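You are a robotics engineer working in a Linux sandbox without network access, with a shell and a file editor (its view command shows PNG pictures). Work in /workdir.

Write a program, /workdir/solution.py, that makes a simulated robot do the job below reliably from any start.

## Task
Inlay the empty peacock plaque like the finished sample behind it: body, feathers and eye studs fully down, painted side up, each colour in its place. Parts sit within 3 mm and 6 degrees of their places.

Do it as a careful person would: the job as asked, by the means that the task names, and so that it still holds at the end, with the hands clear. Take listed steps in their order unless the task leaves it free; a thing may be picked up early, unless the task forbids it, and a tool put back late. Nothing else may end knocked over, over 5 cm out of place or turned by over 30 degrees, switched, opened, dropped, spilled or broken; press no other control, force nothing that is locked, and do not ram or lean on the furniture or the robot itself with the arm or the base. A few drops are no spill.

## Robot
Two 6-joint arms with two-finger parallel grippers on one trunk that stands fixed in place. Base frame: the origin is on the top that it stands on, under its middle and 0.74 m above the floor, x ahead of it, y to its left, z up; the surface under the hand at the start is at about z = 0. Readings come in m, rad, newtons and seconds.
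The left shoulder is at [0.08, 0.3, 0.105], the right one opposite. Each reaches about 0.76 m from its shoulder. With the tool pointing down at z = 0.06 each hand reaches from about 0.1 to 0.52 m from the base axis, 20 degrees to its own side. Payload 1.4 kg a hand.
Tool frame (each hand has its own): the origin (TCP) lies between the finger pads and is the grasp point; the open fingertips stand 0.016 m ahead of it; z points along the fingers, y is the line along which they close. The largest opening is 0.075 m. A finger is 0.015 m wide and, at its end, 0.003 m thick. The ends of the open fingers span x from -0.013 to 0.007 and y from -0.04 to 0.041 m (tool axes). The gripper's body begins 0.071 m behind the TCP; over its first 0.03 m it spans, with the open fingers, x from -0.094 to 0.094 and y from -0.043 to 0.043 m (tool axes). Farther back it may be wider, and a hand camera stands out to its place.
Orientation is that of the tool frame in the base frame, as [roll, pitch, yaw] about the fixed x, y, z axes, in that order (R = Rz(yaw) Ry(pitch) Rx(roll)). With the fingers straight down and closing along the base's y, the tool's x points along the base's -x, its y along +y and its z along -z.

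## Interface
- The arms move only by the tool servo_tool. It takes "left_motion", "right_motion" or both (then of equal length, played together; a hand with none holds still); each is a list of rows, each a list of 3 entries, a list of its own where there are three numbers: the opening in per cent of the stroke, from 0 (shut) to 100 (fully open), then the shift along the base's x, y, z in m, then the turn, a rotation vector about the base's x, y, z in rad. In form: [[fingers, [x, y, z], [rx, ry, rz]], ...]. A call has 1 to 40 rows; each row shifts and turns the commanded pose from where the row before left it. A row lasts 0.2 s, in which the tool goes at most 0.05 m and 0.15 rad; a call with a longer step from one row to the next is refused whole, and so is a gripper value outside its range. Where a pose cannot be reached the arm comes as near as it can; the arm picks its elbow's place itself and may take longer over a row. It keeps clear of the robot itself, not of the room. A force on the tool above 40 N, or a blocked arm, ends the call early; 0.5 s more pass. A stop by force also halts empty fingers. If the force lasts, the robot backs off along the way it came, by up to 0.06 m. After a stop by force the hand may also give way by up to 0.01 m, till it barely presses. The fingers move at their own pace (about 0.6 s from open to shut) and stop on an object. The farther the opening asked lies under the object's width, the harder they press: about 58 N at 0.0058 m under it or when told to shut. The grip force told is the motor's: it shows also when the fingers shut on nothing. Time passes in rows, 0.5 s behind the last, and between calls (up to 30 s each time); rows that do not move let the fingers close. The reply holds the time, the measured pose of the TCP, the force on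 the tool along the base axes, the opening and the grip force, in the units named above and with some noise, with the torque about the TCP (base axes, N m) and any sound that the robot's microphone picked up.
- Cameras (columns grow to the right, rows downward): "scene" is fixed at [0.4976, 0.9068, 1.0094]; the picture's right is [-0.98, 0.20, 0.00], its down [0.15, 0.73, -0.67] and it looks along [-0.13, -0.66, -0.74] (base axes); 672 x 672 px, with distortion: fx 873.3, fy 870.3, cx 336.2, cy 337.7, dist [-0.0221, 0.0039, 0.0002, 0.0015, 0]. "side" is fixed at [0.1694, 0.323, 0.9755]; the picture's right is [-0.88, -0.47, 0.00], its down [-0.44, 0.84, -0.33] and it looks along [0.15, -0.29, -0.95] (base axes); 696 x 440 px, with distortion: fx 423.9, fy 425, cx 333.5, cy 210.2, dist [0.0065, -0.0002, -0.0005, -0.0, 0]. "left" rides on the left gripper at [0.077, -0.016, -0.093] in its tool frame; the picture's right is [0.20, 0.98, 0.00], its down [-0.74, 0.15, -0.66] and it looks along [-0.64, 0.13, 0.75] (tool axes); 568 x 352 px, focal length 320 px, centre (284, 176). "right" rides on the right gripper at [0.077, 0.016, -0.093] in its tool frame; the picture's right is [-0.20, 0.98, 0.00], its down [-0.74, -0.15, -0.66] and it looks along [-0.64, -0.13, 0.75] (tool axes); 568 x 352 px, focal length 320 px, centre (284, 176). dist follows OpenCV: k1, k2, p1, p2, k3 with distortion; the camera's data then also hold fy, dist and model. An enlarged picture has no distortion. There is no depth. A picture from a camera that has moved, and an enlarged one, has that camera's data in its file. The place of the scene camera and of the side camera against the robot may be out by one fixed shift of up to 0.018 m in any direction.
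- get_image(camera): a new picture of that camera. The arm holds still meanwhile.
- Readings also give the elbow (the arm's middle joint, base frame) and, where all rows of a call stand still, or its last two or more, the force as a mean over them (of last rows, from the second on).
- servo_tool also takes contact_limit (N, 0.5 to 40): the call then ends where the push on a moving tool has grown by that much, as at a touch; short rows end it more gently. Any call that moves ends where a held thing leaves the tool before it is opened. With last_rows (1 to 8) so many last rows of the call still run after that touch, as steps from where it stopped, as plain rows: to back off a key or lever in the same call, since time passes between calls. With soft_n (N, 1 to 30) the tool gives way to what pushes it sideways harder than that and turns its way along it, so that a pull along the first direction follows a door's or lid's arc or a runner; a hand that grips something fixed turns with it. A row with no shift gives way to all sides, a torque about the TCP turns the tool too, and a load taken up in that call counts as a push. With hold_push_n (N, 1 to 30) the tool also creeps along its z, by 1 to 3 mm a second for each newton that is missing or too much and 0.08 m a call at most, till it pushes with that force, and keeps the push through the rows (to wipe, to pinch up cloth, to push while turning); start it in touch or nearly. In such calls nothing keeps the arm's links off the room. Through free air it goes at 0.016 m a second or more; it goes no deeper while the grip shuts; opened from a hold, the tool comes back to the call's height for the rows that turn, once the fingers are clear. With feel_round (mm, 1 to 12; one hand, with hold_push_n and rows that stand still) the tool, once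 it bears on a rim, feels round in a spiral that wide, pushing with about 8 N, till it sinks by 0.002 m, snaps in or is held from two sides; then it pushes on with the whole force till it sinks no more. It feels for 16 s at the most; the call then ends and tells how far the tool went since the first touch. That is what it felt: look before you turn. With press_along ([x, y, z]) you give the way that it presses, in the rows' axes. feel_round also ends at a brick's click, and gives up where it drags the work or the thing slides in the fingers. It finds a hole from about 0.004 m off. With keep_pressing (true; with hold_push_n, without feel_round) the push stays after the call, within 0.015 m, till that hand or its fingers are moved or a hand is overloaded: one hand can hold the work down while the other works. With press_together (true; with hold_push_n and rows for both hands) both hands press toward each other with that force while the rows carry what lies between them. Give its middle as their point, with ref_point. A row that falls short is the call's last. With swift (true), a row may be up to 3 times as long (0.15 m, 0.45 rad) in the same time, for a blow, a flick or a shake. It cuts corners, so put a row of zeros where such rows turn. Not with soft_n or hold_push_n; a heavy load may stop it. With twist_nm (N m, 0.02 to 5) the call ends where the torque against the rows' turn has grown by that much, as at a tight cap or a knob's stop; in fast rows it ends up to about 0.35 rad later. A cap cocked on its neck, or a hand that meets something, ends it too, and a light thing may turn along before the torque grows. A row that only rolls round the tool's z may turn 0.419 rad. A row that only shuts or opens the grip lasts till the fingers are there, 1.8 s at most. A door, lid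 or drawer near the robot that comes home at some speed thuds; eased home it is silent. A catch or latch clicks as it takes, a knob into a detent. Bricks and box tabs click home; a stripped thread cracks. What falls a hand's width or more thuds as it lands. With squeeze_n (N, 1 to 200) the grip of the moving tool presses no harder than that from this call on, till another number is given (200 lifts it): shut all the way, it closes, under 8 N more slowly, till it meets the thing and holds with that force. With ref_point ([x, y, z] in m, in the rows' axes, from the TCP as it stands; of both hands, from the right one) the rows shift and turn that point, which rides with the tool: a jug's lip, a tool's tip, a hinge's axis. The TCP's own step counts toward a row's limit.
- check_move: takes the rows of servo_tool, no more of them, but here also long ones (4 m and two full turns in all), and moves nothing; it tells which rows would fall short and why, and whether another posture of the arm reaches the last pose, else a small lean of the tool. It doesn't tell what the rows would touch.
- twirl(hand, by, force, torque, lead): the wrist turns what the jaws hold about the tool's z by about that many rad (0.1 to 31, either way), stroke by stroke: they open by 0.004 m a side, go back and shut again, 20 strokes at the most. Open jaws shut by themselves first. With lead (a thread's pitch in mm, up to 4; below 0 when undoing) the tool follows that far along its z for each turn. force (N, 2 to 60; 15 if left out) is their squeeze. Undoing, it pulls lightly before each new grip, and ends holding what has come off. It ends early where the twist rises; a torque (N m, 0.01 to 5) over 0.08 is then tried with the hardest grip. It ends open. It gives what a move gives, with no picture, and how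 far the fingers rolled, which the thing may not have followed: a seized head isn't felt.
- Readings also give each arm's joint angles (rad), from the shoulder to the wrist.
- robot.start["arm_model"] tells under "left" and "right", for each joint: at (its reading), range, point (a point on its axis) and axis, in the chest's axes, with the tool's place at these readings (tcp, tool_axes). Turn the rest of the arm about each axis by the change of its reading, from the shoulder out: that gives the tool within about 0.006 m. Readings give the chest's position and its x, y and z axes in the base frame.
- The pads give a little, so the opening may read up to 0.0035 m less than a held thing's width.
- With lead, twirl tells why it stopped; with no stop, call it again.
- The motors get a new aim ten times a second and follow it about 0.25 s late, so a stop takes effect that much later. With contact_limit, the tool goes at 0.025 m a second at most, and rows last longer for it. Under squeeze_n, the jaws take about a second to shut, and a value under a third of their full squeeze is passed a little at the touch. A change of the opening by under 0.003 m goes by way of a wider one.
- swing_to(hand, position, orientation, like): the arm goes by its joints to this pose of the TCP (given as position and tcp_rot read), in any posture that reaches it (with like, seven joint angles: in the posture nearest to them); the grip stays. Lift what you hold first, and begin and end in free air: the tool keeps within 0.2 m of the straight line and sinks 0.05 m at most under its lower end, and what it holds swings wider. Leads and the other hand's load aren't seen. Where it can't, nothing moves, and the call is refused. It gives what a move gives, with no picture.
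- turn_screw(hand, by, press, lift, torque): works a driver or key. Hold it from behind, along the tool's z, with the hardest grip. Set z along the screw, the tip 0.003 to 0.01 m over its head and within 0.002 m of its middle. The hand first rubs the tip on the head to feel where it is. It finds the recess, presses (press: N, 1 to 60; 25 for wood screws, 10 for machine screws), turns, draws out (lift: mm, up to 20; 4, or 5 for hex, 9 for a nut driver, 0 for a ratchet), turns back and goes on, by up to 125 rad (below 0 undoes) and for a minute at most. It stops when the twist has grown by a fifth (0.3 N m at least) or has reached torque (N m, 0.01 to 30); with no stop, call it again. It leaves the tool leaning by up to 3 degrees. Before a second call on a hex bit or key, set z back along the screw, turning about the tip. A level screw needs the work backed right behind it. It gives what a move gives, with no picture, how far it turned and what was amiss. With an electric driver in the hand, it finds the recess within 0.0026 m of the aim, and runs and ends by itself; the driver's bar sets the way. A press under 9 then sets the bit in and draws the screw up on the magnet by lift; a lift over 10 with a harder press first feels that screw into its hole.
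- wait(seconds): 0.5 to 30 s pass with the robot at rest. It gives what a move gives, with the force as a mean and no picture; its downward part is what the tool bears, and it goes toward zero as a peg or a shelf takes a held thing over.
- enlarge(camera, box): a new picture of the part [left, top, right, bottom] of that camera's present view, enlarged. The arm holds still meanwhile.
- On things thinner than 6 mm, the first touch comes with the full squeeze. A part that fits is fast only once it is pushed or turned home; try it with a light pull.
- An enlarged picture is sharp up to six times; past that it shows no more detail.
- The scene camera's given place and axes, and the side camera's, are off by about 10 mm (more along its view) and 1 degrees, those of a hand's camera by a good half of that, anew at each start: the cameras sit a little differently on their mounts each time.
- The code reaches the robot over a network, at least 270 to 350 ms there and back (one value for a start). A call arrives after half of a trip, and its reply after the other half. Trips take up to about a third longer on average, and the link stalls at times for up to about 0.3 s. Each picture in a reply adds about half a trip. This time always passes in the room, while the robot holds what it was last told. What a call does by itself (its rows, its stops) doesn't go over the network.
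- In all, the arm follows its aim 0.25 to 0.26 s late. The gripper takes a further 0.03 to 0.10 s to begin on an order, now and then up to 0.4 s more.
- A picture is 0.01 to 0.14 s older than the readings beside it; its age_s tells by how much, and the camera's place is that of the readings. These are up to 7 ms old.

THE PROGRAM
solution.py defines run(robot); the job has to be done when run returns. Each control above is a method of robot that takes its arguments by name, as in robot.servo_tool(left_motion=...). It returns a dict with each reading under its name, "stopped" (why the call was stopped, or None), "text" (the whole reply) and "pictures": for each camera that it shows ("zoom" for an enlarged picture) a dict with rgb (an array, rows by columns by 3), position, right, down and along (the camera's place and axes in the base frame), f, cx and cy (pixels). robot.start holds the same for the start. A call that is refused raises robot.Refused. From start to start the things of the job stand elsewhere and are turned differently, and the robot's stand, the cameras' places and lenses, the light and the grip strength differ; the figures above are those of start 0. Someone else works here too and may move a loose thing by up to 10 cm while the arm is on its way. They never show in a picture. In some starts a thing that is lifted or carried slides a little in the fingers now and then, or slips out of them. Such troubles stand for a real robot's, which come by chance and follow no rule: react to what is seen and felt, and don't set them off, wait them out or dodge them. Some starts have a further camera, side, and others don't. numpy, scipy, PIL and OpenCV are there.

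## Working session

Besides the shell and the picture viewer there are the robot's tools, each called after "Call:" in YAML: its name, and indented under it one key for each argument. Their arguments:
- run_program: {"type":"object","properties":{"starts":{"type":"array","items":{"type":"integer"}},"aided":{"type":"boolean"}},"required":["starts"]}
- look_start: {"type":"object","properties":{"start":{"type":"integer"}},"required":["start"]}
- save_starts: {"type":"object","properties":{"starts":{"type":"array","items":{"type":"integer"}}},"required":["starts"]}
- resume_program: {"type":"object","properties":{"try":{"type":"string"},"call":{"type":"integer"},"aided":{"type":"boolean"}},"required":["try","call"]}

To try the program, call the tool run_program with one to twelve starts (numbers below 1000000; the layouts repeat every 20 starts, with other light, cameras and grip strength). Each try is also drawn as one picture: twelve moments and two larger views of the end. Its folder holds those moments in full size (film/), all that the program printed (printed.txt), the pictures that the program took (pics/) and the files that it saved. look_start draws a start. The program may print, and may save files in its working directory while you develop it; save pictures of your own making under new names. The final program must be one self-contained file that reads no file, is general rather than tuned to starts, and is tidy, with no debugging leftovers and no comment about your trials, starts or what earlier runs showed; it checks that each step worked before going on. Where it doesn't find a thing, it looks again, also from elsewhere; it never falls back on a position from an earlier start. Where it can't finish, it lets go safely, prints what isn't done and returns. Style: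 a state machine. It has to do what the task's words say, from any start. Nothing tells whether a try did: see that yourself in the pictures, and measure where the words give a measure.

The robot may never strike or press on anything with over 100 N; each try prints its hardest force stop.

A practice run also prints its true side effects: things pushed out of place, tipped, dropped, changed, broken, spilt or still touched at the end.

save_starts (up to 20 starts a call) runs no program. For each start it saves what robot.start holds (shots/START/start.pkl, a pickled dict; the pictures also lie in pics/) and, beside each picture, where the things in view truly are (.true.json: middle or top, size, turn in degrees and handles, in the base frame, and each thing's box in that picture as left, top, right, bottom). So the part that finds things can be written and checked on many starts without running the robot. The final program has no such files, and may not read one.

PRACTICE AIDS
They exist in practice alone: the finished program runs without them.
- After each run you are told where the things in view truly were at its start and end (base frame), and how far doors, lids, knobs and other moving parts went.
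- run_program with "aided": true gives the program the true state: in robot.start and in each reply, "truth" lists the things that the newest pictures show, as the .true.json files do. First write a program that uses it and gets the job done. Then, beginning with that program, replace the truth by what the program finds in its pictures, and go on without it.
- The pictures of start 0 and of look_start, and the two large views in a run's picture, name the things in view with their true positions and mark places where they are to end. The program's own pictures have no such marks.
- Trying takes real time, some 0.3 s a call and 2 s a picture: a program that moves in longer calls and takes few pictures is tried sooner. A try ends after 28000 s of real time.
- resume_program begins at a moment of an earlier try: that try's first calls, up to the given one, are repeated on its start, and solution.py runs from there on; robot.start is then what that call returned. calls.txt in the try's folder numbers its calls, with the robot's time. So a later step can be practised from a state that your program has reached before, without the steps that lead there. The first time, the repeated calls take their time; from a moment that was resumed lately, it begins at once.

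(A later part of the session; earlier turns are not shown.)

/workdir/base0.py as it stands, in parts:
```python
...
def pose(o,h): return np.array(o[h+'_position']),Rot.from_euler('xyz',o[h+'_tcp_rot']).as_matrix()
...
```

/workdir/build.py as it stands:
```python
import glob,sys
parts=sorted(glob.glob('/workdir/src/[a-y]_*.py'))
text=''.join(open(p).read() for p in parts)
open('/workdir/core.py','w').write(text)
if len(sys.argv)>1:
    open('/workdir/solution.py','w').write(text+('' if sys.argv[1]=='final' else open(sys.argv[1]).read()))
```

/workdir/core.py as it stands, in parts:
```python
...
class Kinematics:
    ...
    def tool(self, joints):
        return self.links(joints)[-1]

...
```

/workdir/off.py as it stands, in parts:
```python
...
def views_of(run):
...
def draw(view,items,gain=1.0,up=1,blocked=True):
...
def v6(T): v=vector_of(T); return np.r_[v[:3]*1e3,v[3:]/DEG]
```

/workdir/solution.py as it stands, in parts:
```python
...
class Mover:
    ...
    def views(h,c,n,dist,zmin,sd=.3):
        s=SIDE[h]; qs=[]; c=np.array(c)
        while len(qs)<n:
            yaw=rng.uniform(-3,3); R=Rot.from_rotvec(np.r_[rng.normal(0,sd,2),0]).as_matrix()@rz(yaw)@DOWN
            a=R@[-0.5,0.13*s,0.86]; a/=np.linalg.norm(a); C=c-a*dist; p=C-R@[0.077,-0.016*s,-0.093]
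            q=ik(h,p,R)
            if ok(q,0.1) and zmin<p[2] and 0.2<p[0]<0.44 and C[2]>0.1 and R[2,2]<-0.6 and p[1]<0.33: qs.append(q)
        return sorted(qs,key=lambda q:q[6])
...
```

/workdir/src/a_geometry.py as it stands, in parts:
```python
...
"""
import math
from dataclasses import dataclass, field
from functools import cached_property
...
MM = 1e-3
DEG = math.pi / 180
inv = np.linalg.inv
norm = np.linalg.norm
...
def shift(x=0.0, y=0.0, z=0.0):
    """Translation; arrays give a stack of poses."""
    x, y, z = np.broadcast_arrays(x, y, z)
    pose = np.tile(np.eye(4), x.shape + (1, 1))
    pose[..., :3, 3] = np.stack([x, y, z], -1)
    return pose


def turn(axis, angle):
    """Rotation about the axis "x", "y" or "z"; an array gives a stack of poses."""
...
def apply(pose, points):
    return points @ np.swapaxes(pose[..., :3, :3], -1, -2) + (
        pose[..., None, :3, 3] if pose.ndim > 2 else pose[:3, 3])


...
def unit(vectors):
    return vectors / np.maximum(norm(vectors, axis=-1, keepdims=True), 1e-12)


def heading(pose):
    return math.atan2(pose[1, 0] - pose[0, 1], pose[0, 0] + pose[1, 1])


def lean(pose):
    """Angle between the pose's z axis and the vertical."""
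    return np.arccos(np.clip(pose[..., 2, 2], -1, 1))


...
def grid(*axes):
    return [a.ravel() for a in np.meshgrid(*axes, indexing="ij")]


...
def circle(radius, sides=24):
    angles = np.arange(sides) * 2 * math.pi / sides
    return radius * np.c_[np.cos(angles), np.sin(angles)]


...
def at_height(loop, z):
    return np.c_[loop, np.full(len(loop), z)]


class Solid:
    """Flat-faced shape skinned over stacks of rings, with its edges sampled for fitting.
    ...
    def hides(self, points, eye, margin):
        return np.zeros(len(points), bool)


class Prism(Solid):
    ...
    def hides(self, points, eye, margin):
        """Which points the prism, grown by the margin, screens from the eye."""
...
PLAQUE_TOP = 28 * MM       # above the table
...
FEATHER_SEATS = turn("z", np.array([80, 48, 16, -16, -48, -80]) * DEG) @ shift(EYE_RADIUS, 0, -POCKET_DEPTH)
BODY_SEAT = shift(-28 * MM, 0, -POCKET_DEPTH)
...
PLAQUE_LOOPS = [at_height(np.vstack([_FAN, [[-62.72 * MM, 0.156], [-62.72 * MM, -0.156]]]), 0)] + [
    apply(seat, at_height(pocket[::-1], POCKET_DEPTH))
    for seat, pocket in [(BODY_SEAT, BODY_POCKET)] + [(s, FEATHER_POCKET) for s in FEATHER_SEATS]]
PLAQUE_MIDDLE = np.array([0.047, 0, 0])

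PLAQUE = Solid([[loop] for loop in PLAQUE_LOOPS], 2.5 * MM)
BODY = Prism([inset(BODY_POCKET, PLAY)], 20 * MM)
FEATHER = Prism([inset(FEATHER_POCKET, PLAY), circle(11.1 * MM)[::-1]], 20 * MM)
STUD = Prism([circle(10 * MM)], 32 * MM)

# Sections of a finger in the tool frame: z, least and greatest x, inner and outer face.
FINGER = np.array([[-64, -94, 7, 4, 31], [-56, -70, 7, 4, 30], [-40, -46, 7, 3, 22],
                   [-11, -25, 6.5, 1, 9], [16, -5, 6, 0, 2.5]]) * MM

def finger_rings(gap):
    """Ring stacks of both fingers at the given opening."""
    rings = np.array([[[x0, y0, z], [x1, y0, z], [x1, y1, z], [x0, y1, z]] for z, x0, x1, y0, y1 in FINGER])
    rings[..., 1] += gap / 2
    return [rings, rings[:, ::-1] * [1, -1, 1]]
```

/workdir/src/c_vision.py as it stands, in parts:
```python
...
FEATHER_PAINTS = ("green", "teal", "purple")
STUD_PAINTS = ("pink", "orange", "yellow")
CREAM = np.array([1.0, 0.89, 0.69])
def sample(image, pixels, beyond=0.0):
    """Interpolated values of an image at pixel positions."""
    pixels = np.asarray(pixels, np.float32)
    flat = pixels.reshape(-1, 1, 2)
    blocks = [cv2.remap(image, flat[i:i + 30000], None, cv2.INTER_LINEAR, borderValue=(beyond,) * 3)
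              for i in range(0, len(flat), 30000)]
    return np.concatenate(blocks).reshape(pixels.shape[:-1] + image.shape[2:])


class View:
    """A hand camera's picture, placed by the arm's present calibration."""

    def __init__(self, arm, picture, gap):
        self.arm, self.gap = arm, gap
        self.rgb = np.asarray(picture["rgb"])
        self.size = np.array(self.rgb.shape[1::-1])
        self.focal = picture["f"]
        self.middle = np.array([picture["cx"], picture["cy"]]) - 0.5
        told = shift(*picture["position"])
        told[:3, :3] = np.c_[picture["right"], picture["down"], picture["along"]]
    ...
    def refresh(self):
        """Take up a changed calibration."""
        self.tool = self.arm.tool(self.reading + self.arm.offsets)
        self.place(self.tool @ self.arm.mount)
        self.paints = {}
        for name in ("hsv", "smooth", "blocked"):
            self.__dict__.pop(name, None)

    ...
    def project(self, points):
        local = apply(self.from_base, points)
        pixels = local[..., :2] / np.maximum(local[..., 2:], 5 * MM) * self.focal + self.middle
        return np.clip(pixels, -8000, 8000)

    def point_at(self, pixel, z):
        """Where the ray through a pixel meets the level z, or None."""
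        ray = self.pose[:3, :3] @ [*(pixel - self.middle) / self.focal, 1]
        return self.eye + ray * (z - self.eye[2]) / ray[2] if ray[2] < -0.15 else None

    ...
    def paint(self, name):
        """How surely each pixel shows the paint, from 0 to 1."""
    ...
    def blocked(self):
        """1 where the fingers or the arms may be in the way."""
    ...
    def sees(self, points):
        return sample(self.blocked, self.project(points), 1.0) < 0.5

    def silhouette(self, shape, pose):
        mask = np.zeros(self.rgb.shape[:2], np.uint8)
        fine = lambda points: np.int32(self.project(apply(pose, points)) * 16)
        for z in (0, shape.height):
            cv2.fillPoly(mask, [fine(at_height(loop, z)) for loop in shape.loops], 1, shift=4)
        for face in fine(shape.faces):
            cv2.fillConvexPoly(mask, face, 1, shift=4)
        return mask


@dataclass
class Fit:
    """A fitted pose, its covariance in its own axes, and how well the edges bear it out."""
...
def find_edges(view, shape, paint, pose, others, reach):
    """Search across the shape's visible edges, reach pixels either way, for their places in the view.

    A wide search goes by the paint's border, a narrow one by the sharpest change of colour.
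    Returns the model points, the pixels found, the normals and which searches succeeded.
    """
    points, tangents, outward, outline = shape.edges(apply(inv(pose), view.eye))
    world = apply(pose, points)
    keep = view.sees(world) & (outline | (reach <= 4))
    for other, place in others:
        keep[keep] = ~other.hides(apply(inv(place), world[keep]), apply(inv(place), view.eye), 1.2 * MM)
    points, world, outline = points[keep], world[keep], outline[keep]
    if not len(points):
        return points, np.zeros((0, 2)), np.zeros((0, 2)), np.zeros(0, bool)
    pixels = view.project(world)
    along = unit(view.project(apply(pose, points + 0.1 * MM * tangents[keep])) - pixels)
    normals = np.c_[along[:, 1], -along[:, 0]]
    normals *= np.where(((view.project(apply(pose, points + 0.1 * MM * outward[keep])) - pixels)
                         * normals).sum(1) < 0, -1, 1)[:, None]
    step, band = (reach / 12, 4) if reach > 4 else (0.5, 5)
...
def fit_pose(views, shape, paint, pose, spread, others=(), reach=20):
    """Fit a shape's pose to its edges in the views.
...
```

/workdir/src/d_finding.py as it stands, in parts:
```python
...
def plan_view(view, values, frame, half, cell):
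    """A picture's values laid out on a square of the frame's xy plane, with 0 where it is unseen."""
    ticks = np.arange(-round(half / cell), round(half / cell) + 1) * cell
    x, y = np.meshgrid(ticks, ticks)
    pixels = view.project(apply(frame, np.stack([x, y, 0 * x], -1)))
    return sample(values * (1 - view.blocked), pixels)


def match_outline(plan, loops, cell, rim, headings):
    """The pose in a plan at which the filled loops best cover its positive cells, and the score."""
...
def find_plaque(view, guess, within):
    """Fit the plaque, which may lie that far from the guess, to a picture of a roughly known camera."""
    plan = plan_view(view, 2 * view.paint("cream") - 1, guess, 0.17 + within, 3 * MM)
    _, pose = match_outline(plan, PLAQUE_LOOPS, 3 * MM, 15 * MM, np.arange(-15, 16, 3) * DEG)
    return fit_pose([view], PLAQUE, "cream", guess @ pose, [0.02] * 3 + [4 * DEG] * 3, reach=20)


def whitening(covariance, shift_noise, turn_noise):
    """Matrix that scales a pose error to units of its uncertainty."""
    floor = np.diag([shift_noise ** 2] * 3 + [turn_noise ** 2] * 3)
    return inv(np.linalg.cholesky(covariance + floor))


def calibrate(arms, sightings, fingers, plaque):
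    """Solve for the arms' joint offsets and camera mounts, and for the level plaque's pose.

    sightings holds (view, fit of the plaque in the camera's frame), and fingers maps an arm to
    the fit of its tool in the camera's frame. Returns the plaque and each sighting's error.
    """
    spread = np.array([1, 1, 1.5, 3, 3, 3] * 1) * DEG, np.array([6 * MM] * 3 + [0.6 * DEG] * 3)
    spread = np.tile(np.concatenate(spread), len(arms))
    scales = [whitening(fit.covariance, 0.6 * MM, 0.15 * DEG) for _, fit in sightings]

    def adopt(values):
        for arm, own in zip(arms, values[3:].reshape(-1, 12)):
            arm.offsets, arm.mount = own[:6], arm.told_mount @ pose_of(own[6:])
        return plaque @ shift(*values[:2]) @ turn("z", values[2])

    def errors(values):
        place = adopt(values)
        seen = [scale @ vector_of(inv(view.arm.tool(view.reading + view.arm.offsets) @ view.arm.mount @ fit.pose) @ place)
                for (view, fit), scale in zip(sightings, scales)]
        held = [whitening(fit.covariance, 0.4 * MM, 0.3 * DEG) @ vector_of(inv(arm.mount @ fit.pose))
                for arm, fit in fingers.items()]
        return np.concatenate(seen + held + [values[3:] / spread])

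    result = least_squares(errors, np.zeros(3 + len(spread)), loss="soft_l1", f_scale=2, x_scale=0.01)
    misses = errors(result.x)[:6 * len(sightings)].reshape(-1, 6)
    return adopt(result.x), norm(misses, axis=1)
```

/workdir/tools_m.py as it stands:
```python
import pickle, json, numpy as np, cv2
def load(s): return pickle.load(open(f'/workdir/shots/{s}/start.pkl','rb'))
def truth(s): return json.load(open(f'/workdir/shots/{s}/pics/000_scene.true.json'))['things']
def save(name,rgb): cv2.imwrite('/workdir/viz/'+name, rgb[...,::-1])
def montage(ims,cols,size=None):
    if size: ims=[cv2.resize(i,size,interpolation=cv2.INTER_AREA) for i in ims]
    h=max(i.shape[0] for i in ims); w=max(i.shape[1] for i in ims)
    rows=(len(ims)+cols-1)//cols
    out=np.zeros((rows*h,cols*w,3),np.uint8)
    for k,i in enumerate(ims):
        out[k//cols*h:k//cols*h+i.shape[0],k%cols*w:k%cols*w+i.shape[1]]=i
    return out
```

```bash
cd /workdir && python3 - <<'EOF'
import re
p='src/a_geometry.py'; s=open(p).read()
a=s.index('FINGER = np.array'); b=s.index('\n\n\ndef finger_rings')
s=s[:a]+'''FINGER = np.array([[-64.4, -94, 7, 4, 27], [-53.3, -65.3, 6.9, 3.1, 24.2], [-12.4, -28.2, 6.8, 0.5, 7.1],
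                   [1.5, -16.6, 6.5, 0, 4.9], [15.6, -4.4, 6.2, 0, 2.6]]) * MM'''+s[b:]
open(p,'w').write(s)
p='src/d_finding.py'; s=open(p).read()
s=s.replace('''def whitening(''','''def fit_fingers(views):
    """The tool's pose in the camera's frame, from pictures taken at one opening.

    The dark fingers stand still while the background changes, so they stand out in the
    brightest value of each pixel.
    """
    view = copy.copy(views[0])
    view.rgb = np.max([other.rgb for other in views], 0)
    view.refresh()
    view.blocked = np.zeros(view.rgb.shape[:2], np.float32)
    view.blocked[-60:] = 1
    fingers = Solid([rings[1:] for rings in finger_rings(view.gap)], 1.2 * MM)
    fit = fit_pose([view], fingers, "dark", view.tool, [4 * MM] * 3 + [1 * DEG] * 3, reach=10)
    return view.relative(fit)


def whitening(''')
s=s.replace("np.array([1, 1, 1.5, 3, 3, 3] * 1) * DEG","np.array([2, 0.7, 1, 3, 3, 2]) * DEG")
open(p,'w').write(s)
p='src/c_vision.py'; s=open(p).read()
s=s.replace('''    def point_at(''','''    def relative(self, fit):
        return replace(fit, pose=self.from_base @ fit.pose)

    def point_at(''')
open(p,'w').write(s)
p='src/a_geometry.py'; s=open(p).read()
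s=s.replace("import math\nfrom dataclasses import dataclass, field","import copy\nimport math\nfrom dataclasses import dataclass, field, replace")
open(p,'w').write(s)
EOF
python3 build.py; cat > t5.py <<'EOF'
from off import *
rng=np.random.default_rng(0)
for run in ('003_start3','003_start5'):
    arms,V=views_of(run); S=[]
    for h,n,v in V:
        f=find_plaque(v,shift(0.317,0.08,PLAQUE_TOP),0.15); S.append((v,v.relative(f)))
    for trial in range(4):
        idx=np.r_[rng.choice(22,5,False),22+rng.choice(22,5,False)] if trial else np.arange(44); sub=[S[i] for i in idx]
        A=list(arms.values()); t=time.time()
        pl,m=calibrate(A,sub,{},shift(0.317,0.08,PLAQUE_TOP))
        fing={a:fit_fingers([v for v,_ in sub if v.arm is a]) for a in A}
        pl,m=calibrate(A,sub,fing,pl)
        e=np.array([v6(inv(pl)@v.arm.tool(v.reading+v.arm.offsets)@v.arm.mount@f.pose) for v,f in S])
        print(run,v6(pl)[[0,1,5]],'rms',np.sqrt((e**2).mean(0)),round(time.time()-t,1))
        for a in A: print('    ',a.offsets/DEG,v6(inv(a.told_mount)@a.mount),round(fing[a].support,2),fing[a].count,v6(a.mount@fing[a].pose))
    if 1:
        for v,_ in S[:3]+S[22:25]:
            p=apply(v.pose@_.pose,np.array([[-.04,.06,0],[-.04,-.06,0],[.13,0,0],[.045,.03,0]])); print(np.median(v.rgb[(v.paint('cream')>.5)],0), end=' ')
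        print()
EOF
python3 t5.py
```

```text
003_start3 [322.52  72.52  -2.1 ] rms [0.84 0.81 0.76 0.13 0.2  0.18] 5.7
     [-2.11  0.1  -0.24 -2.42  0.85 -1.3 ] [ 0.42 -5.07 -4.14 -0.37 -0.66  0.08] 0.74 248 [-0.19 -0.37 -0.13 -0.15 -0.11  0.04]
     [-2.86  0.09  0.81  1.86  1.66  0.56] [ 0.43 -3.4   4.22 -0.26  0.24 -0.45] 0.81 261 [-0.31  0.28  0.06  0.14 -0.23  0.02]
003_start3 [322.83  72.56  -2.24] rms [1.01 0.82 0.88 0.22 0.19 0.18] 1.9
     [-2.05  0.15 -0.32 -2.37  0.73 -1.5 ] [ 0.43 -5.21 -3.98 -0.38 -0.58  0.1 ] 0.79 266 [-0.22 -0.23  0.11 -0.19 -0.17 -0.03]
     [-3.02  0.07  0.81  1.74  1.76  0.58] [ 0.22 -3.83  3.96 -0.37  0.13 -0.51] 0.89 287 [ 0.09  0.02  0.26  0.22 -0.11  0.13]
003_start3 [322.91  72.97  -1.99] rms [1.1  0.95 0.82 0.17 0.22 0.21] 1.6
     [-2.    0.13 -0.24 -2.41  0.77 -1.41] [ 0.63 -5.21 -4.01 -0.53 -0.66  0.03] 0.77 261 [-0.4  -0.16 -0.12 -0.19 -0.19 -0.05]
     [-2.96  0.29  0.62  1.8   1.64  0.79] [ 0.19 -3.22  3.87 -0.19  0.12 -0.32] 0.91 293 [-0.   -0.19 -0.1   0.15 -0.04  0.17]
003_start3 [322.28  73.28  -2.18] rms [0.97 1.03 1.11 0.17 0.2  0.21] 1.6
     [-2.11  0.02 -0.14 -2.51  0.85 -1.37] [ 0.85 -5.06 -4.32 -0.39 -0.81  0.08] 0.85 288 [-0.09 -0.33 -0.21 -0.07 -0.07  0.03]
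     [-2.59  0.18  0.6   1.97  1.28  0.19] [-0.11 -3.29  3.93 -0.22  0.55 -0.35] 0.81 263 [-0.15  0.47  0.03 -0.16 -0.15 -0.02]
[172. 155. 124.] [177. 160. 126.] [204. 184. 147.] [228. 208. 167.] [200. 183. 147.] [208. 191. 153.] 
003_start5 [309.77 126.72  -0.58] rms [0.91 0.61 0.54 0.17 0.18 0.15] 5.5
     [ 0.73  0.28  0.24  1.87 -2.81 -0.1 ] [ 3.37 -2.4   2.8   0.01  0.14 -0.18] 0.88 281 [-0.28 -0.28 -0.09 -0.08  0.09  0.18]
     [-1.2   0.24  0.78  3.05  0.71 -0.3 ] [-3.58  2.02  8.31 -0.6  -0.22  0.46] 0.8 268 [ 0.03 -0.25  0.27  0.13  0.03  0.01]
003_start5 [309.84 127.52  -0.56] rms [0.94 0.66 0.81 0.26 0.2  0.16] 1.5
     [ 0.82  0.46 -0.07  2.16 -2.61 -0.21] [ 3.99 -2.5   2.71  0.06 -0.04 -0.32] 0.89 288 [-0.06 -0.12 -0.01  0.12  0.08  0.11]
     [-1.1   0.39  0.54  3.12  0.61 -0.32] [-3.53  2.42  8.37 -0.52 -0.19  0.47] 0.8 270 [-0.23 -0.19  0.16  0.08  0.   -0.  ]
003_start5 [309.28 126.46  -0.43] rms [1.07 0.77 0.67 0.2  0.17 0.17] 2.4
     [ 0.56  0.2   0.24  2.02 -2.72  0.03] [ 3.61 -2.46  3.03 -0.04  0.13 -0.25] 0.71 229 [-0.44 -0.05  0.02 -0.06 -0.    0.06]
     [-1.28  0.04  1.13  2.75  0.8  -0.26] [-3.54  2.    8.02 -0.54 -0.15  0.3 ] 0.88 296 [ 0.29  0.02  0.08  0.21  0.08 -0.06]
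003_start5 [309.6  128.45  -0.42] rms [0.97 0.68 0.59 0.2  0.22 0.16] 1.6
     [ 1.    0.1   0.4   1.94 -2.81 -0.32] [ 3.2  -2.47  2.97 -0.08  0.16 -0.16] 0.74 237 [-0.49 -0.34 -0.01 -0.11  0.    0.21]
     [-1.14  0.52  0.38  3.1   0.8  -0.23] [-3.38  2.09  8.3  -0.61 -0.25  0.39] 0.87 291 [-0.07 -0.14  0.13  0.19 -0.04 -0.02]
[231. 210. 172.] [200. 181. 148.] [235. 214. 175.] [181. 167. 134.] [148. 136. 109.] [141. 130. 102.] 
```

```bash
cd /workdir && sed -i 's/^CREAM = .*/CREAM = np.array([1.0, 0.9, 0.73])/' src/c_vision.py && python3 build.py && cat >> off.py <<'EOF'
def calibrated(run,nmax=99,which=None):
    arms,V=views_of(run); S=[]
    for i,(h,n,v) in enumerate(V):
        if n=='get_image' and (which is None or i in which):
            f=find_plaque(v,shift(0.317,0.08,PLAQUE_TOP),0.15)
            if f.good and f.count>200: S.append((v,v.relative(f)))
    A=[a for a in arms.values() if any(v.arm is a for v,_ in S)]
    pl,m=calibrate(A,S,{},shift(0.317,0.08,PLAQUE_TOP))
    pl,m=calibrate(A,S,{a:fit_fingers([v for v,_ in S if v.arm is a]) for a in A},pl)
    for a in A:
        c=np.median(np.vstack([v.rgb[v.paint('cream')>.5] for v,_ in S if v.arm is a]),0); w=CREAM/c; a.white=w/w[1]; a.calibrated=True
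    for h,n,v in V: v.refresh()
    return arms,V,pl
EOF
cat > t6.py <<'EOF'
from off import *
import json,glob
arms,V,pl=calibrated('005_start12',which=range(8)); print(v6(pl),arms['right'].white)
for i,(h,n,v) in enumerate(V): print(i,h,n,round(v.scale,1),v.gap,v6(v.tool)[:3])
save('t6.png',montage([v.rgb for h,n,v in V[8:12]],2))
seen=set()
for f in glob.glob('shots/12/pics/*.true.json'):
    for t in json.load(open(f))['things']:
        if 'sample' in t['name'] and t['name'] not in seen: print(t); seen.add(t['name'])
EOF
python3 t6.py
```

```text
[319.68  79.66  28.     0.     0.     0.33] [0.98 1.   1.05]
0 right get_image 1.0 0.0749 [272.44  30.56 105.45]
1 right get_image 1.0 0.0749 [275.89  54.76 118.21]
2 right get_image 1.0 0.0749 [294.84  52.12 133.  ]
3 right get_image 1.0 0.0749 [276.15  77.99 119.23]
4 right get_image 1.0 0.0749 [263.21  88.94 106.61]
5 right get_image 1.0 0.0749 [288.7   22.68 114.79]
6 right get_image 1.0 0.0749 [266.84  97.81 111.68]
7 right get_image 1.0 0.0749 [293.29  62.74 132.15]
8 right get_image 1.0 0.0749 [429.8  -45.36 230.58]
9 right get_image 1.0 0.0749 [387.95  61.14 257.03]
10 right get_image 1.0 0.0749 [400.35  78.51 278.53]
11 right enlarge 1.8 0.0749 [ 436.85 -206.42   81.2 ]
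12 right enlarge 1.8 0.0749 [ 434.68 -164.45   88.41]
13 right enlarge 1.8 0.0749 [ 425.23 -207.64   76.39]
14 right enlarge 1.8 0.0749 [ 436.32 -187.89   89.3 ]
15 right enlarge 1.8 0.0749 [ 433.32 -174.3    87.22]
16 right enlarge 1.8 0.0749 [ 425.71 -148.48   81.74]
17 right enlarge 1.8 0.0749 [ 368.3  -199.29   87.55]
18 right enlarge 1.8 0.0749 [ 345.11 -139.65   87.55]
19 right enlarge 1.8 0.0749 [ 346.23 -202.98   85.69]
20 right enlarge 1.8 0.0749 [ 347.18 -200.89   88.45]
21 right enlarge 1.8 0.0749 [ 312.68 -187.77   79.52]
22 right enlarge 1.8 0.0749 [ 331.67 -143.32   84.24]
```

View /workdir/viz/t6.png

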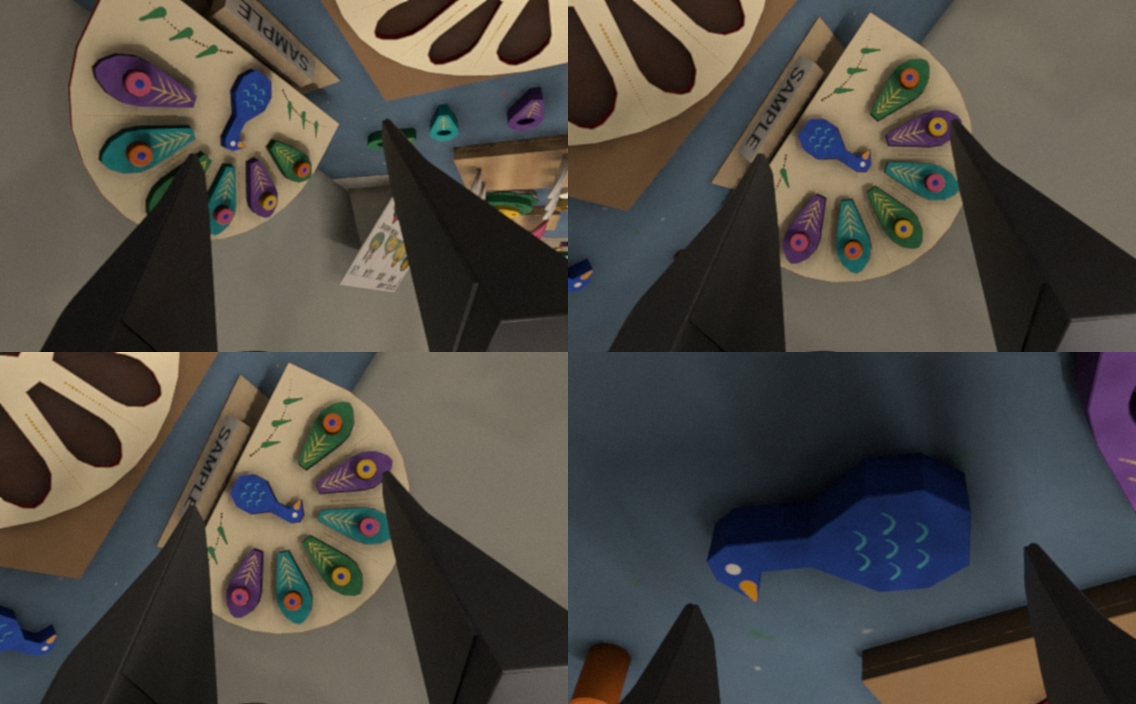

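```bash
cd /workdir && python3 - <<'EOF'
import json,glob
for s in range(20):
    T={}
    for f in glob.glob(f'/workdir/shots/{s}/pics/*.true.json'):
        for t in json.load(open(f))['things']:
            if t['name'] not in('tail feather','eye stud','peacock body','lotus petal'): T[t['name']]=t
    print(s,[(k[:14],v['centre'],v['yaw']) for k,v in T.items() if 'sampl' in k or 'finish' in k or 'empty' in k])
EOF
```

```text
0 [('empty peacock ', [0.364, 0.08, 0.02], -90.0)]
1 [('empty peacock ', [0.364, 0.18, 0.02], -90.0), ('finished sampl', [0.586, 0.187, 0.121], -89.0)]
2 []
3 [('empty peacock ', [0.364, 0.08, 0.02], -90.0)]
4 [('empty peacock ', [0.364, 0.18, 0.02], -90.0), ('finished sampl', [0.637, 0.232, 0.121], -91.0)]
5 [('empty peacock ', [0.364, 0.13, 0.02], -90.0), ('finished sampl', [0.629, 0.152, 0.121], -83.0)]
6 []
7 []
8 [('empty peacock ', [0.364, 0.08, 0.02], -90.0)]
9 [('empty peacock ', [0.364, 0.13, 0.02], -90.0), ('finished sampl', [0.637, 0.244, 0.121], -91.0)]
10 []
11 [('empty peacock ', [0.364, 0.08, 0.02], -90.0)]
12 [('empty peacock ', [0.364, 0.08, 0.02], -90.0)]
13 [('empty peacock ', [0.364, 0.13, 0.02], -90.0), ('finished sampl', [0.623, 0.179, 0.121], -98.0)]
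14 []
15 []
16 []
17 [('empty peacock ', [0.364, 0.08, 0.02], -90.0)]
18 []
19 [('empty peacock ', [0.364, 0.18, 0.02], -90.0), ('finished sampl', [0.602, 0.257, 0.121], -95.0)]
```

```bash
cd /workdir && cat >> src/d_finding.py <<'EOF'


def inlay_of(plaque):
    """Shapes and poses of all parts of a finished plaque."""
    seats = plaque @ FEATHER_SEATS
    return [(BODY, plaque @ BODY_SEAT)] + [(shape, seat) for shape in (FEATHER, STUD) for seat in seats]


def find_sample(view, plaque):
    """Fit the finished plaque that leans on its stand behind the empty one."""
    guesses = []
    for behind, swivel in zip(*grid(np.arange(0.2, 0.36, 0.025), np.array([-12, 0, 12]) * DEG)):
        frame = plaque @ shift(behind, 0.04) @ turn("z", swivel) @ SAMPLE_STANCE
        plan = plan_view(view, 2 * view.paint("cream") - 1, frame, 0.3, 4 * MM)
        score, pose = match_outline(plan, PLAQUE_LOOPS, 4 * MM, 12 * MM, [0.0])
        guesses.append((score, frame @ pose))
    guesses.sort(key=lambda guess: -guess[0])
    fits = [fit_pose([view], PLAQUE, "cream", pose, [0.02] * 3 + [8 * DEG] * 3, inlay_of(pose), 14)
            for _, pose in guesses[:3]]
    return max(fits, key=lambda fit: fit.count)
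EOF
python3 - <<'EOF'
p='/workdir/src/a_geometry.py'; s=open(p).read()
s=s.replace("PLAQUE_MIDDLE = np.array([0.047, 0, 0])\n","PLAQUE_MIDDLE = np.array([0.047, 0, 0])\nSAMPLE_STANCE = shift(0, 0, 0.08) @ turn(\"y\", -50 * DEG)\n")
open(p,'w').write(s)
EOF
python3 build.py; cat > t7.py <<'EOF'
from off import *
arms,V,pl=calibrated('005_start12',which=range(8)); ims=[]
for h,n,v in V[8:11]:
    t=time.time(); f=find_sample(v,pl); print(v6(inv(pl)@f.pose),lean(f.pose)/DEG,f.support,f.count,time.time()-t)
    ims.append(draw(v,[(PLAQUE,f.pose)]+[(s,p,(0,255,255)) for s,p in inlay_of(f.pose)],1.3,2,False))
save('t7.png',montage([i[:,100:900] for i in ims[:2]],2))
EOF
python3 t7.py
```

```text
[285.07   4.19  73.69   2.93 -62.03   5.97] 62.06678358418429 0.6626344086021505 493 0.3732187747955322
[283.46   7.73  74.5    3.58 -61.89   6.19] 61.95586755951562 0.875 441 0.36916494369506836
[283.84   7.89  73.81   3.76 -62.19   6.26] 62.27268868521094 0.8870056497175142 471 0.3752624988555908
```

View /workdir/viz/t7.png

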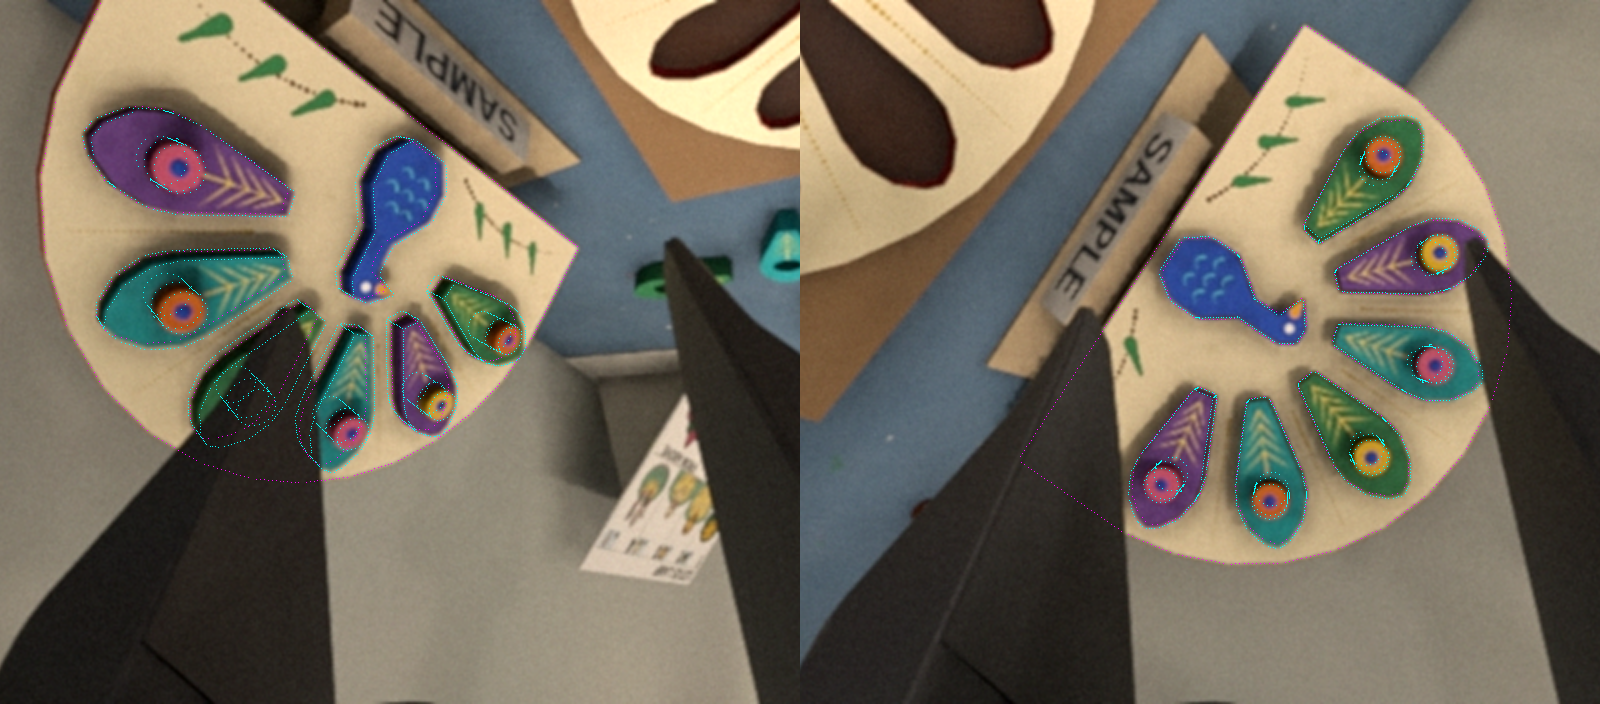

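```bash
cd /workdir && sed -i 's/^SAMPLE_STANCE = .*/SAMPLE_STANCE = shift(0, 0, 0.074) @ turn("y", -62 * DEG)/' src/a_geometry.py && cat >> src/d_finding.py <<'EOF'


def paint_share(view, paint, points):
    """How much of the points that the view sees shows the paint, and how many those are."""
    seen = view.sees(points)
    return float(sample(view.paint(paint), view.project(points))[seen].sum() / max(1, seen.sum())), int(seen.sum())


def read_sample(view, pose):
    """Votes for the paint of the feather and of the stud in each of the sample's seats."""
    inlay = inlay_of(pose)
    votes = np.zeros((2, len(FEATHER_SEATS), 3))
    for kind, (shape, paints) in enumerate([(FEATHER, FEATHER_PAINTS), (STUD, STUD_PAINTS)]):
        for index, seat in enumerate(pose @ FEATHER_SEATS):
            points = unhidden(view, apply(seat, TOP_SPOTS[shape]), [(s, p) for s, p in inlay if s is STUD], 0)
            for choice, paint in enumerate(paints):
                share, count = paint_share(view, paint, points)
                votes[kind, index, choice] = share * count / len(TOP_SPOTS[shape])
    return votes


def guess_poses(view, shape, paint, pixel, rests):
    """The resting poses whose silhouettes best match the paint around a pixel, best first."""
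    evidence = (2 * view.paint(paint) - 1) * (1 - view.blocked)
    brush = np.ones((2 * int(2 * view.scale) + 3,) * 2, np.uint8)
    guesses = []
    for rest in rests:
        middle = apply(rest, shape.centre)
        place = view.point_at(pixel, middle[2])
        if place is None:
            continue
        mask, corner = view.silhouette(shape, shift(*(place - middle)) @ rest, len(brush))
        template = np.float32(2.0 * mask - cv2.dilate(mask, brush))
        slack = max(4, min(mask.shape) // 3)
        x, y = np.meshgrid(*(np.arange(-slack, size + slack) for size in mask.shape[::-1]))
        scores = cv2.matchTemplate(sample(evidence, np.stack([x, y], -1) + corner), template, cv2.TM_CCORR)
        _, score, _, best = cv2.minMaxLoc(scores)
        place = view.point_at(pixel + np.array(best) - slack, middle[2])
        if place is not None:
            guesses.append((score / np.abs(template).sum(), shift(*(place - middle)) @ rest))
    return sorted(guesses, key=lambda guess: -guess[0])


def resting_spread(shape, pose, slide, spin):
    """Uncertainty, in its own axes, of a part that lies on something level."""
    upright = np.abs(pose[2, :3]) > 0.7
    turns = np.where(upright, spin, 0.6 * DEG)
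    if shape is STUD:
        turns[2] = 0.01 * DEG
    return np.concatenate([np.where(upright, 1 * MM, slide), turns])


def detect_parts(view, paint, others=(), level=0.0):
    """Fits of the parts of one paint that lie in view on the table, or on the given level."""
    shape = SHAPE_OF[paint]
    painted = np.uint8(view.paint(paint) * (1 - view.blocked) > 0.5)
    _, _, stats, centres = cv2.connectedComponentsWithStats(cv2.morphologyEx(painted, cv2.MORPH_CLOSE, np.ones((3, 3))))
    fits = []
    for area, pixel in zip(stats[1:, cv2.CC_STAT_AREA], centres[1:]):
        place = view.point_at(pixel, level + shape.height / 2)
        if place is None or area < 60 or not in_workspace(place):
            continue
        size = area * (apply(view.from_base, place)[2] / view.focal) ** 2 / (2 * shape.radius * shape.height)
        if not 0.15 < size < 4:
            continue
        guesses = guess_poses(view, shape, paint, pixel, shift(0, 0, level) @ RESTS[shape])
        tries = [fit_pose([view], shape, paint, pose, resting_spread(shape, pose, 6 * MM, 10 * DEG), others, 6)
                 for score, pose in guesses[:3] if score > max(0.3, guesses[0][0] - 0.1)]
        best = max(tries, key=lambda fit: fit.support * agreement(view, shape, paint, fit.pose, others), default=None)
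        if best and best.good and agreement(view, shape, paint, best.pose, others) > 0.6:
            fits.append(best)
    return fits


def agreement(view, shape, paint, pose, others=()):
    """Share of the silhouette that shows the paint, less the share of its surroundings that does."""
    width = 2 * int(2 * view.scale) + 3
    mask, corner = view.silhouette(shape, pose, width)
    shares = []
    for zone in (mask, cv2.dilate(mask, np.ones((width, width))) - cv2.dilate(mask, np.ones((3, 3)))):
        pixels = np.argwhere(zone)[::3, ::-1] + corner
        rays = unit(np.c_[(pixels - view.middle) / view.focal, np.ones(len(pixels))])
        points = apply(view.pose, rays * norm(apply(pose, shape.centre) - view.eye))
        shares.append(paint_share(view, paint, unhidden(view, points, others, 1 * MM))[0])
    return shares[0] - shares[1]


def in_workspace(place):
    return 0 < place[0] < 0.75 and abs(place[1]) < 0.65
EOF
python3 - <<'EOF'
p='/workdir/src/c_vision.py'; s=open(p).read()
a=s.index('    def silhouette('); b=s.index('@dataclass\nclass Fit')
s=s[:a]+'''    def silhouette(self, shape, pose, border):
        """A prism's silhouette as a small mask, and the pixel at which the mask begins."""
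        pixels = np.clip(self.project(apply(pose, shape.corners)), -self.size, 2 * self.size)
        corner = np.floor(pixels.min(0)) - border
        mask = np.zeros(np.int32(pixels.max(0) - corner + border + 1)[::-1], np.uint8)
        fine = lambda points: np.int32((self.project(apply(pose, points)) - corner) * 16)
        for z in (0, shape.height):
            cv2.fillPoly(mask, [fine(at_height(loop, z)) for loop in shape.loops], 1, shift=4)
        for face in fine(shape.faces):
            cv2.fillConvexPoly(mask, face, 1, shift=4)
        return mask, corner


def hidden(view, points, others, margin):
    """Which points the other shapes, given with their poses, screen from the camera."""
    screened = np.zeros(len(points), bool)
    for shape, pose in others:
        screened |= shape.hides(apply(inv(pose), points), apply(inv(pose), view.eye), margin)
    return screened


def unhidden(view, points, others, margin):
    return points[~hidden(view, points, others, margin)]


'''+s[b:]
s=s.replace('''    keep = view.sees(world) & (outline | (reach <= 4))
    for other, place in others:
        keep[keep] = ~other.hides(apply(inv(place), world[keep]), apply(inv(place), view.eye), 1.2 * MM)
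''','''    keep = view.sees(world) & (outline | (reach <= 4))
    keep[keep] = ~hidden(view, world[keep], others, 1.2 * MM)
''')
s=s.replace('''    flat = pixels.reshape(-1, 1, 2)
''','''    if not pixels.size:
        return np.zeros(pixels.shape[:-1] + image.shape[2:], np.float32)
    if pixels.ndim == 3:
        return cv2.remap(image, pixels, None, cv2.INTER_LINEAR, borderValue=(beyond,) * 3)
    return sample(image, pixels.reshape(1, -1, 2), beyond)[0]
''')
a=s.index('    blocks = [cv2.remap'); b=s.index('\n\nclass View')
s=s[:a]+s[b:]
s=s.replace('CREAM = np.array','SHAPE_OF = {"blue": BODY, **dict.fromkeys(FEATHER_PAINTS, FEATHER), **dict.fromkeys(STUD_PAINTS, STUD)}\nCREAM = np.array')
open(p,'w').write(s)
p='/workdir/src/a_geometry.py'; s=open(p).read()
s=s.replace('''
# Sections of a finger''','''
# Points on the plain paint of a part's top, and the ways in which a part can lie on the table.
TOP_SPOTS = {FEATHER: at_height(circle(15 * MM, 12) + [3 * MM, 0], FEATHER.height + 0.5 * MM),
             STUD: at_height(circle(7.5 * MM, 12), STUD.height + 0.5 * MM)}
_HEADINGS = turn("z", np.arange(0, 360, 15) * DEG)
RESTS = {BODY: _HEADINGS, FEATHER: _HEADINGS,
         STUD: np.concatenate([_HEADINGS[:1], _HEADINGS[:12] @ shift(0, 0, 10 * MM) @ turn("y", 90 * DEG)])}

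# Sections of a finger''')
open(p,'w').write(s)
EOF
python3 build.py; cat > t8.py <<'EOF'
from off import *
arms,V,pl=calibrated('005_start12',which=range(8)); ims=[]
for h,n,v in V[8:11]:
    f=find_sample(v,pl); print(read_sample(v,f.pose).reshape(12,3).T)
print([(t['name'][:6],t['centre'][:2],t['yaw']) for t in truth(12)])
for i,(h,n,v) in enumerate(V):
    t=time.time(); items=[]; txt=''
    for paint in SHAPE_OF:
        for f in detect_parts(v,paint):
            items.append((SHAPE_OF[paint],f.pose)); txt+=f' {paint}{(f.pose[:3,3]*1e3).round(1)}{heading(f.pose)/DEG:.0f} L{lean(f.pose)/DEG:.0f} s{f.support:.2f} a{agreement(v,SHAPE_OF[paint],paint,f.pose):.2f};'
    print(i,round(time.time()-t,1),txt); ims.append(draw(v,items,1.5))
save('t8.png',montage([ims[i] for i in (0,3,11,14,17,20)],2))
EOF
python3 t8.py
```

```text
[[0.43 0.   0.   0.   0.   0.   0.   0.   0.73 0.   0.   1.  ]
 [0.   0.   0.48 0.   0.71 0.   0.41 0.   0.   0.   0.72 0.  ]
 [0.   0.65 0.   0.   0.   0.79 0.   0.47 0.   0.   0.   0.  ]]
[[0.9  0.   0.   0.9  0.   0.   0.   0.   1.   0.   0.   1.  ]
 [0.   0.   0.92 0.   0.92 0.   1.   0.   0.   0.   0.77 0.  ]
 [0.   0.73 0.   0.   0.   1.   0.   0.98 0.   1.   0.   0.  ]]
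[[0.85 0.   0.   0.89 0.   0.   0.   0.   1.   0.   0.   1.  ]
 [0.   0.   0.83 0.   0.89 0.   0.99 0.   0.   0.   0.77 0.  ]
 [0.   0.74 0.   0.   0.   1.   0.   0.98 0.   1.   0.   0.  ]]
[('peacoc', [0.46, -0.172], -108.0), ('tail f', [0.524, 0.384], -86.0), ('eye st', [0.601, -0.143], -87.0), ('tail f', [0.357, -0.172], 178.0), ('eye st', [0.286, -0.251], -112.0), ('tail f', [0.186, 0.339], 31.0), ('eye st', [0.361, -0.255], -57.0), ('tail f', [0.267, -0.174], -149.0), ('eye st', [0.52, -0.334], -126.0), ('tail f', [0.434, 0.36], -9.0), ('eye st', [0.274, -0.338], -59.0), ('tail f', [0.33, 0.361], -12.0), ('eye st', [0.435, -0.261], -122.0), ('lotus ', [0.293, 0.499], -90.0), ('empty ', [0.364, 0.08], -90.0), ('plaque', [0.364, 0.08], -90.0)]
0 0.2  green[542.7 391.   -1.5]6 L0 s0.76 a0.67; purple[336.3 377.4  -1.1]78 L1 s0.92 a0.84;
1 0.1  green[539.3 390.7  -1.4]8 L0 s0.78 a0.72;
2 0.1  purple[335.  373.7  -1.1]78 L0 s0.86 a0.81;
3 0.3  blue[ 445.6 -165.8   -1.1]-18 L0 s0.89 a0.90; green[539.  389.8  -1.7]6 L0 s0.87 a0.77; teal[437.3 375.3  -0.8]82 L0 s0.97 a0.78; orange[ 628.2 -151.     9.4]155 L90 s0.88 a0.69;
4 0.3  blue[ 446.8 -167.7   -1.4]-18 L0 s0.92 a0.89; green[538.7 389.8  -1.2]3 L0 s0.85 a0.74;
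5 0.2  green[540.2 387.   -1.5]6 L0 s0.85 a0.72;
6 0.3  blue[ 446.1 -166.6   -1.2]-18 L0 s0.91 a0.86; purple[ 362.4 -187.    -0.8]-92 L0 s0.94 a0.82; pink[ 441.4 -262.1   -0.6]0 L0 s0.87 a0.75; yellow[ 549.7 -361.7    9.6]129 L90 s0.81 a0.81;
7 0.1  orange[ 624.5 -152.7    9.6]152 L90 s0.90 a0.66;
8 0.2  teal[441.6 364.2  -1.1]81 L0 s0.91 a0.75; purple[338.7 362.8  -1.1]80 L1 s0.93 a0.78;
9 0.1 
10 0.2  blue[ 444.8 -164.7   -0.3]-18 L0 s0.83 a0.85;
11 0.6  blue[ 441.5 -168.9   -4.5]-18 L1 s0.72 a0.92; orange[ 591.2 -152.8    9.3]35 L90 s0.69 a0.83;
12 0.6  blue[ 440.8 -168.1   -3.6]-17 L0 s0.91 a0.91;
13 0.3  blue[ 441.6 -168.3   -5.8]-18 L0 s0.80 a0.93;
14 0.3  blue[ 440.3 -167.1   -5.2]-18 L0 s0.89 a0.92;
15 0.3  blue[ 441.  -168.5   -5.7]-18 L1 s0.86 a0.91;
16 0.3  blue[ 441.  -167.7   -4.6]-18 L1 s0.83 a0.92;
17 1.0  green[ 275.5 -187.7   -1.5]-56 L1 s0.85 a0.86; purple[ 357.7 -185.3   -4.5]-91 L1 s0.76 a0.83;
18 0.9  purple[ 357.5 -187.4   -4.2]-91 L1 s0.99 a0.85; pink[ 363.6 -258.    -0.8]-0 L1 s0.74 a0.82; yellow[ 287.3 -256.2   -0.3]-0 L0 s0.97 a0.87;
19 0.7  purple[ 358.3 -186.5   -4.5]-91 L0 s0.82 a0.84;
20 0.5  purple[ 356.3 -186.9   -5.3]-91 L1 s0.88 a0.85; pink[ 359.7 -258.9   -0.2]-0 L1 s0.83 a0.85;
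21 0.8  blue[ 441.2 -166.3   -3.9]-18 L0 s0.71 a0.92; purple[ 358.5 -185.9   -4.5]-91 L1 s0.75 a0.87; pink[ 362.6 -256.8   -1.2]-0 L0 s0.79 a0.86;
22 0.7  purple[ 357.2 -187.9   -3.5]-91 L1 s0.92 a0.86; pink[ 360.4 -255.4   -0.3]-0 L0 s0.74 a0.82;
```

View /workdir/viz/t8.png

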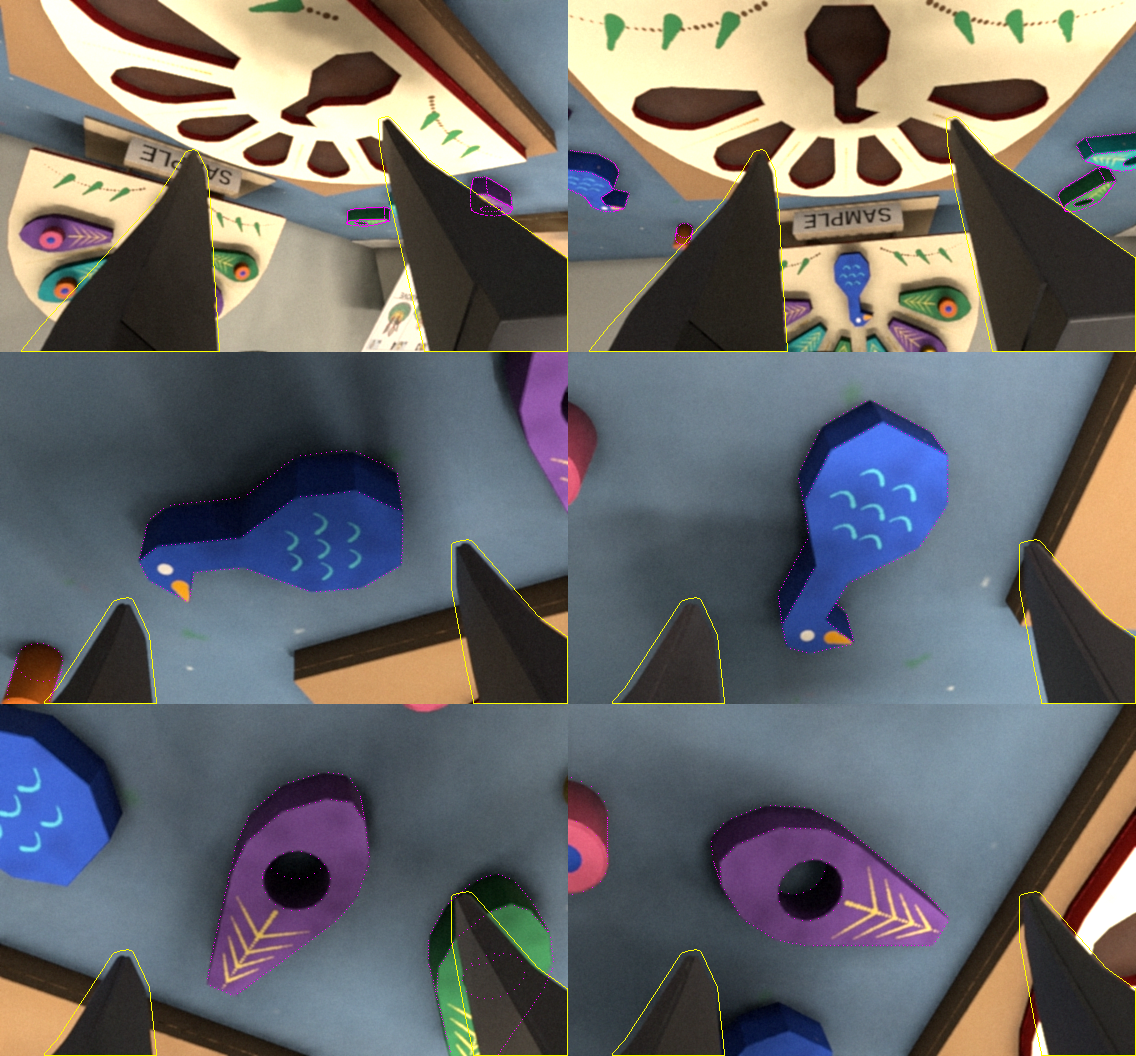

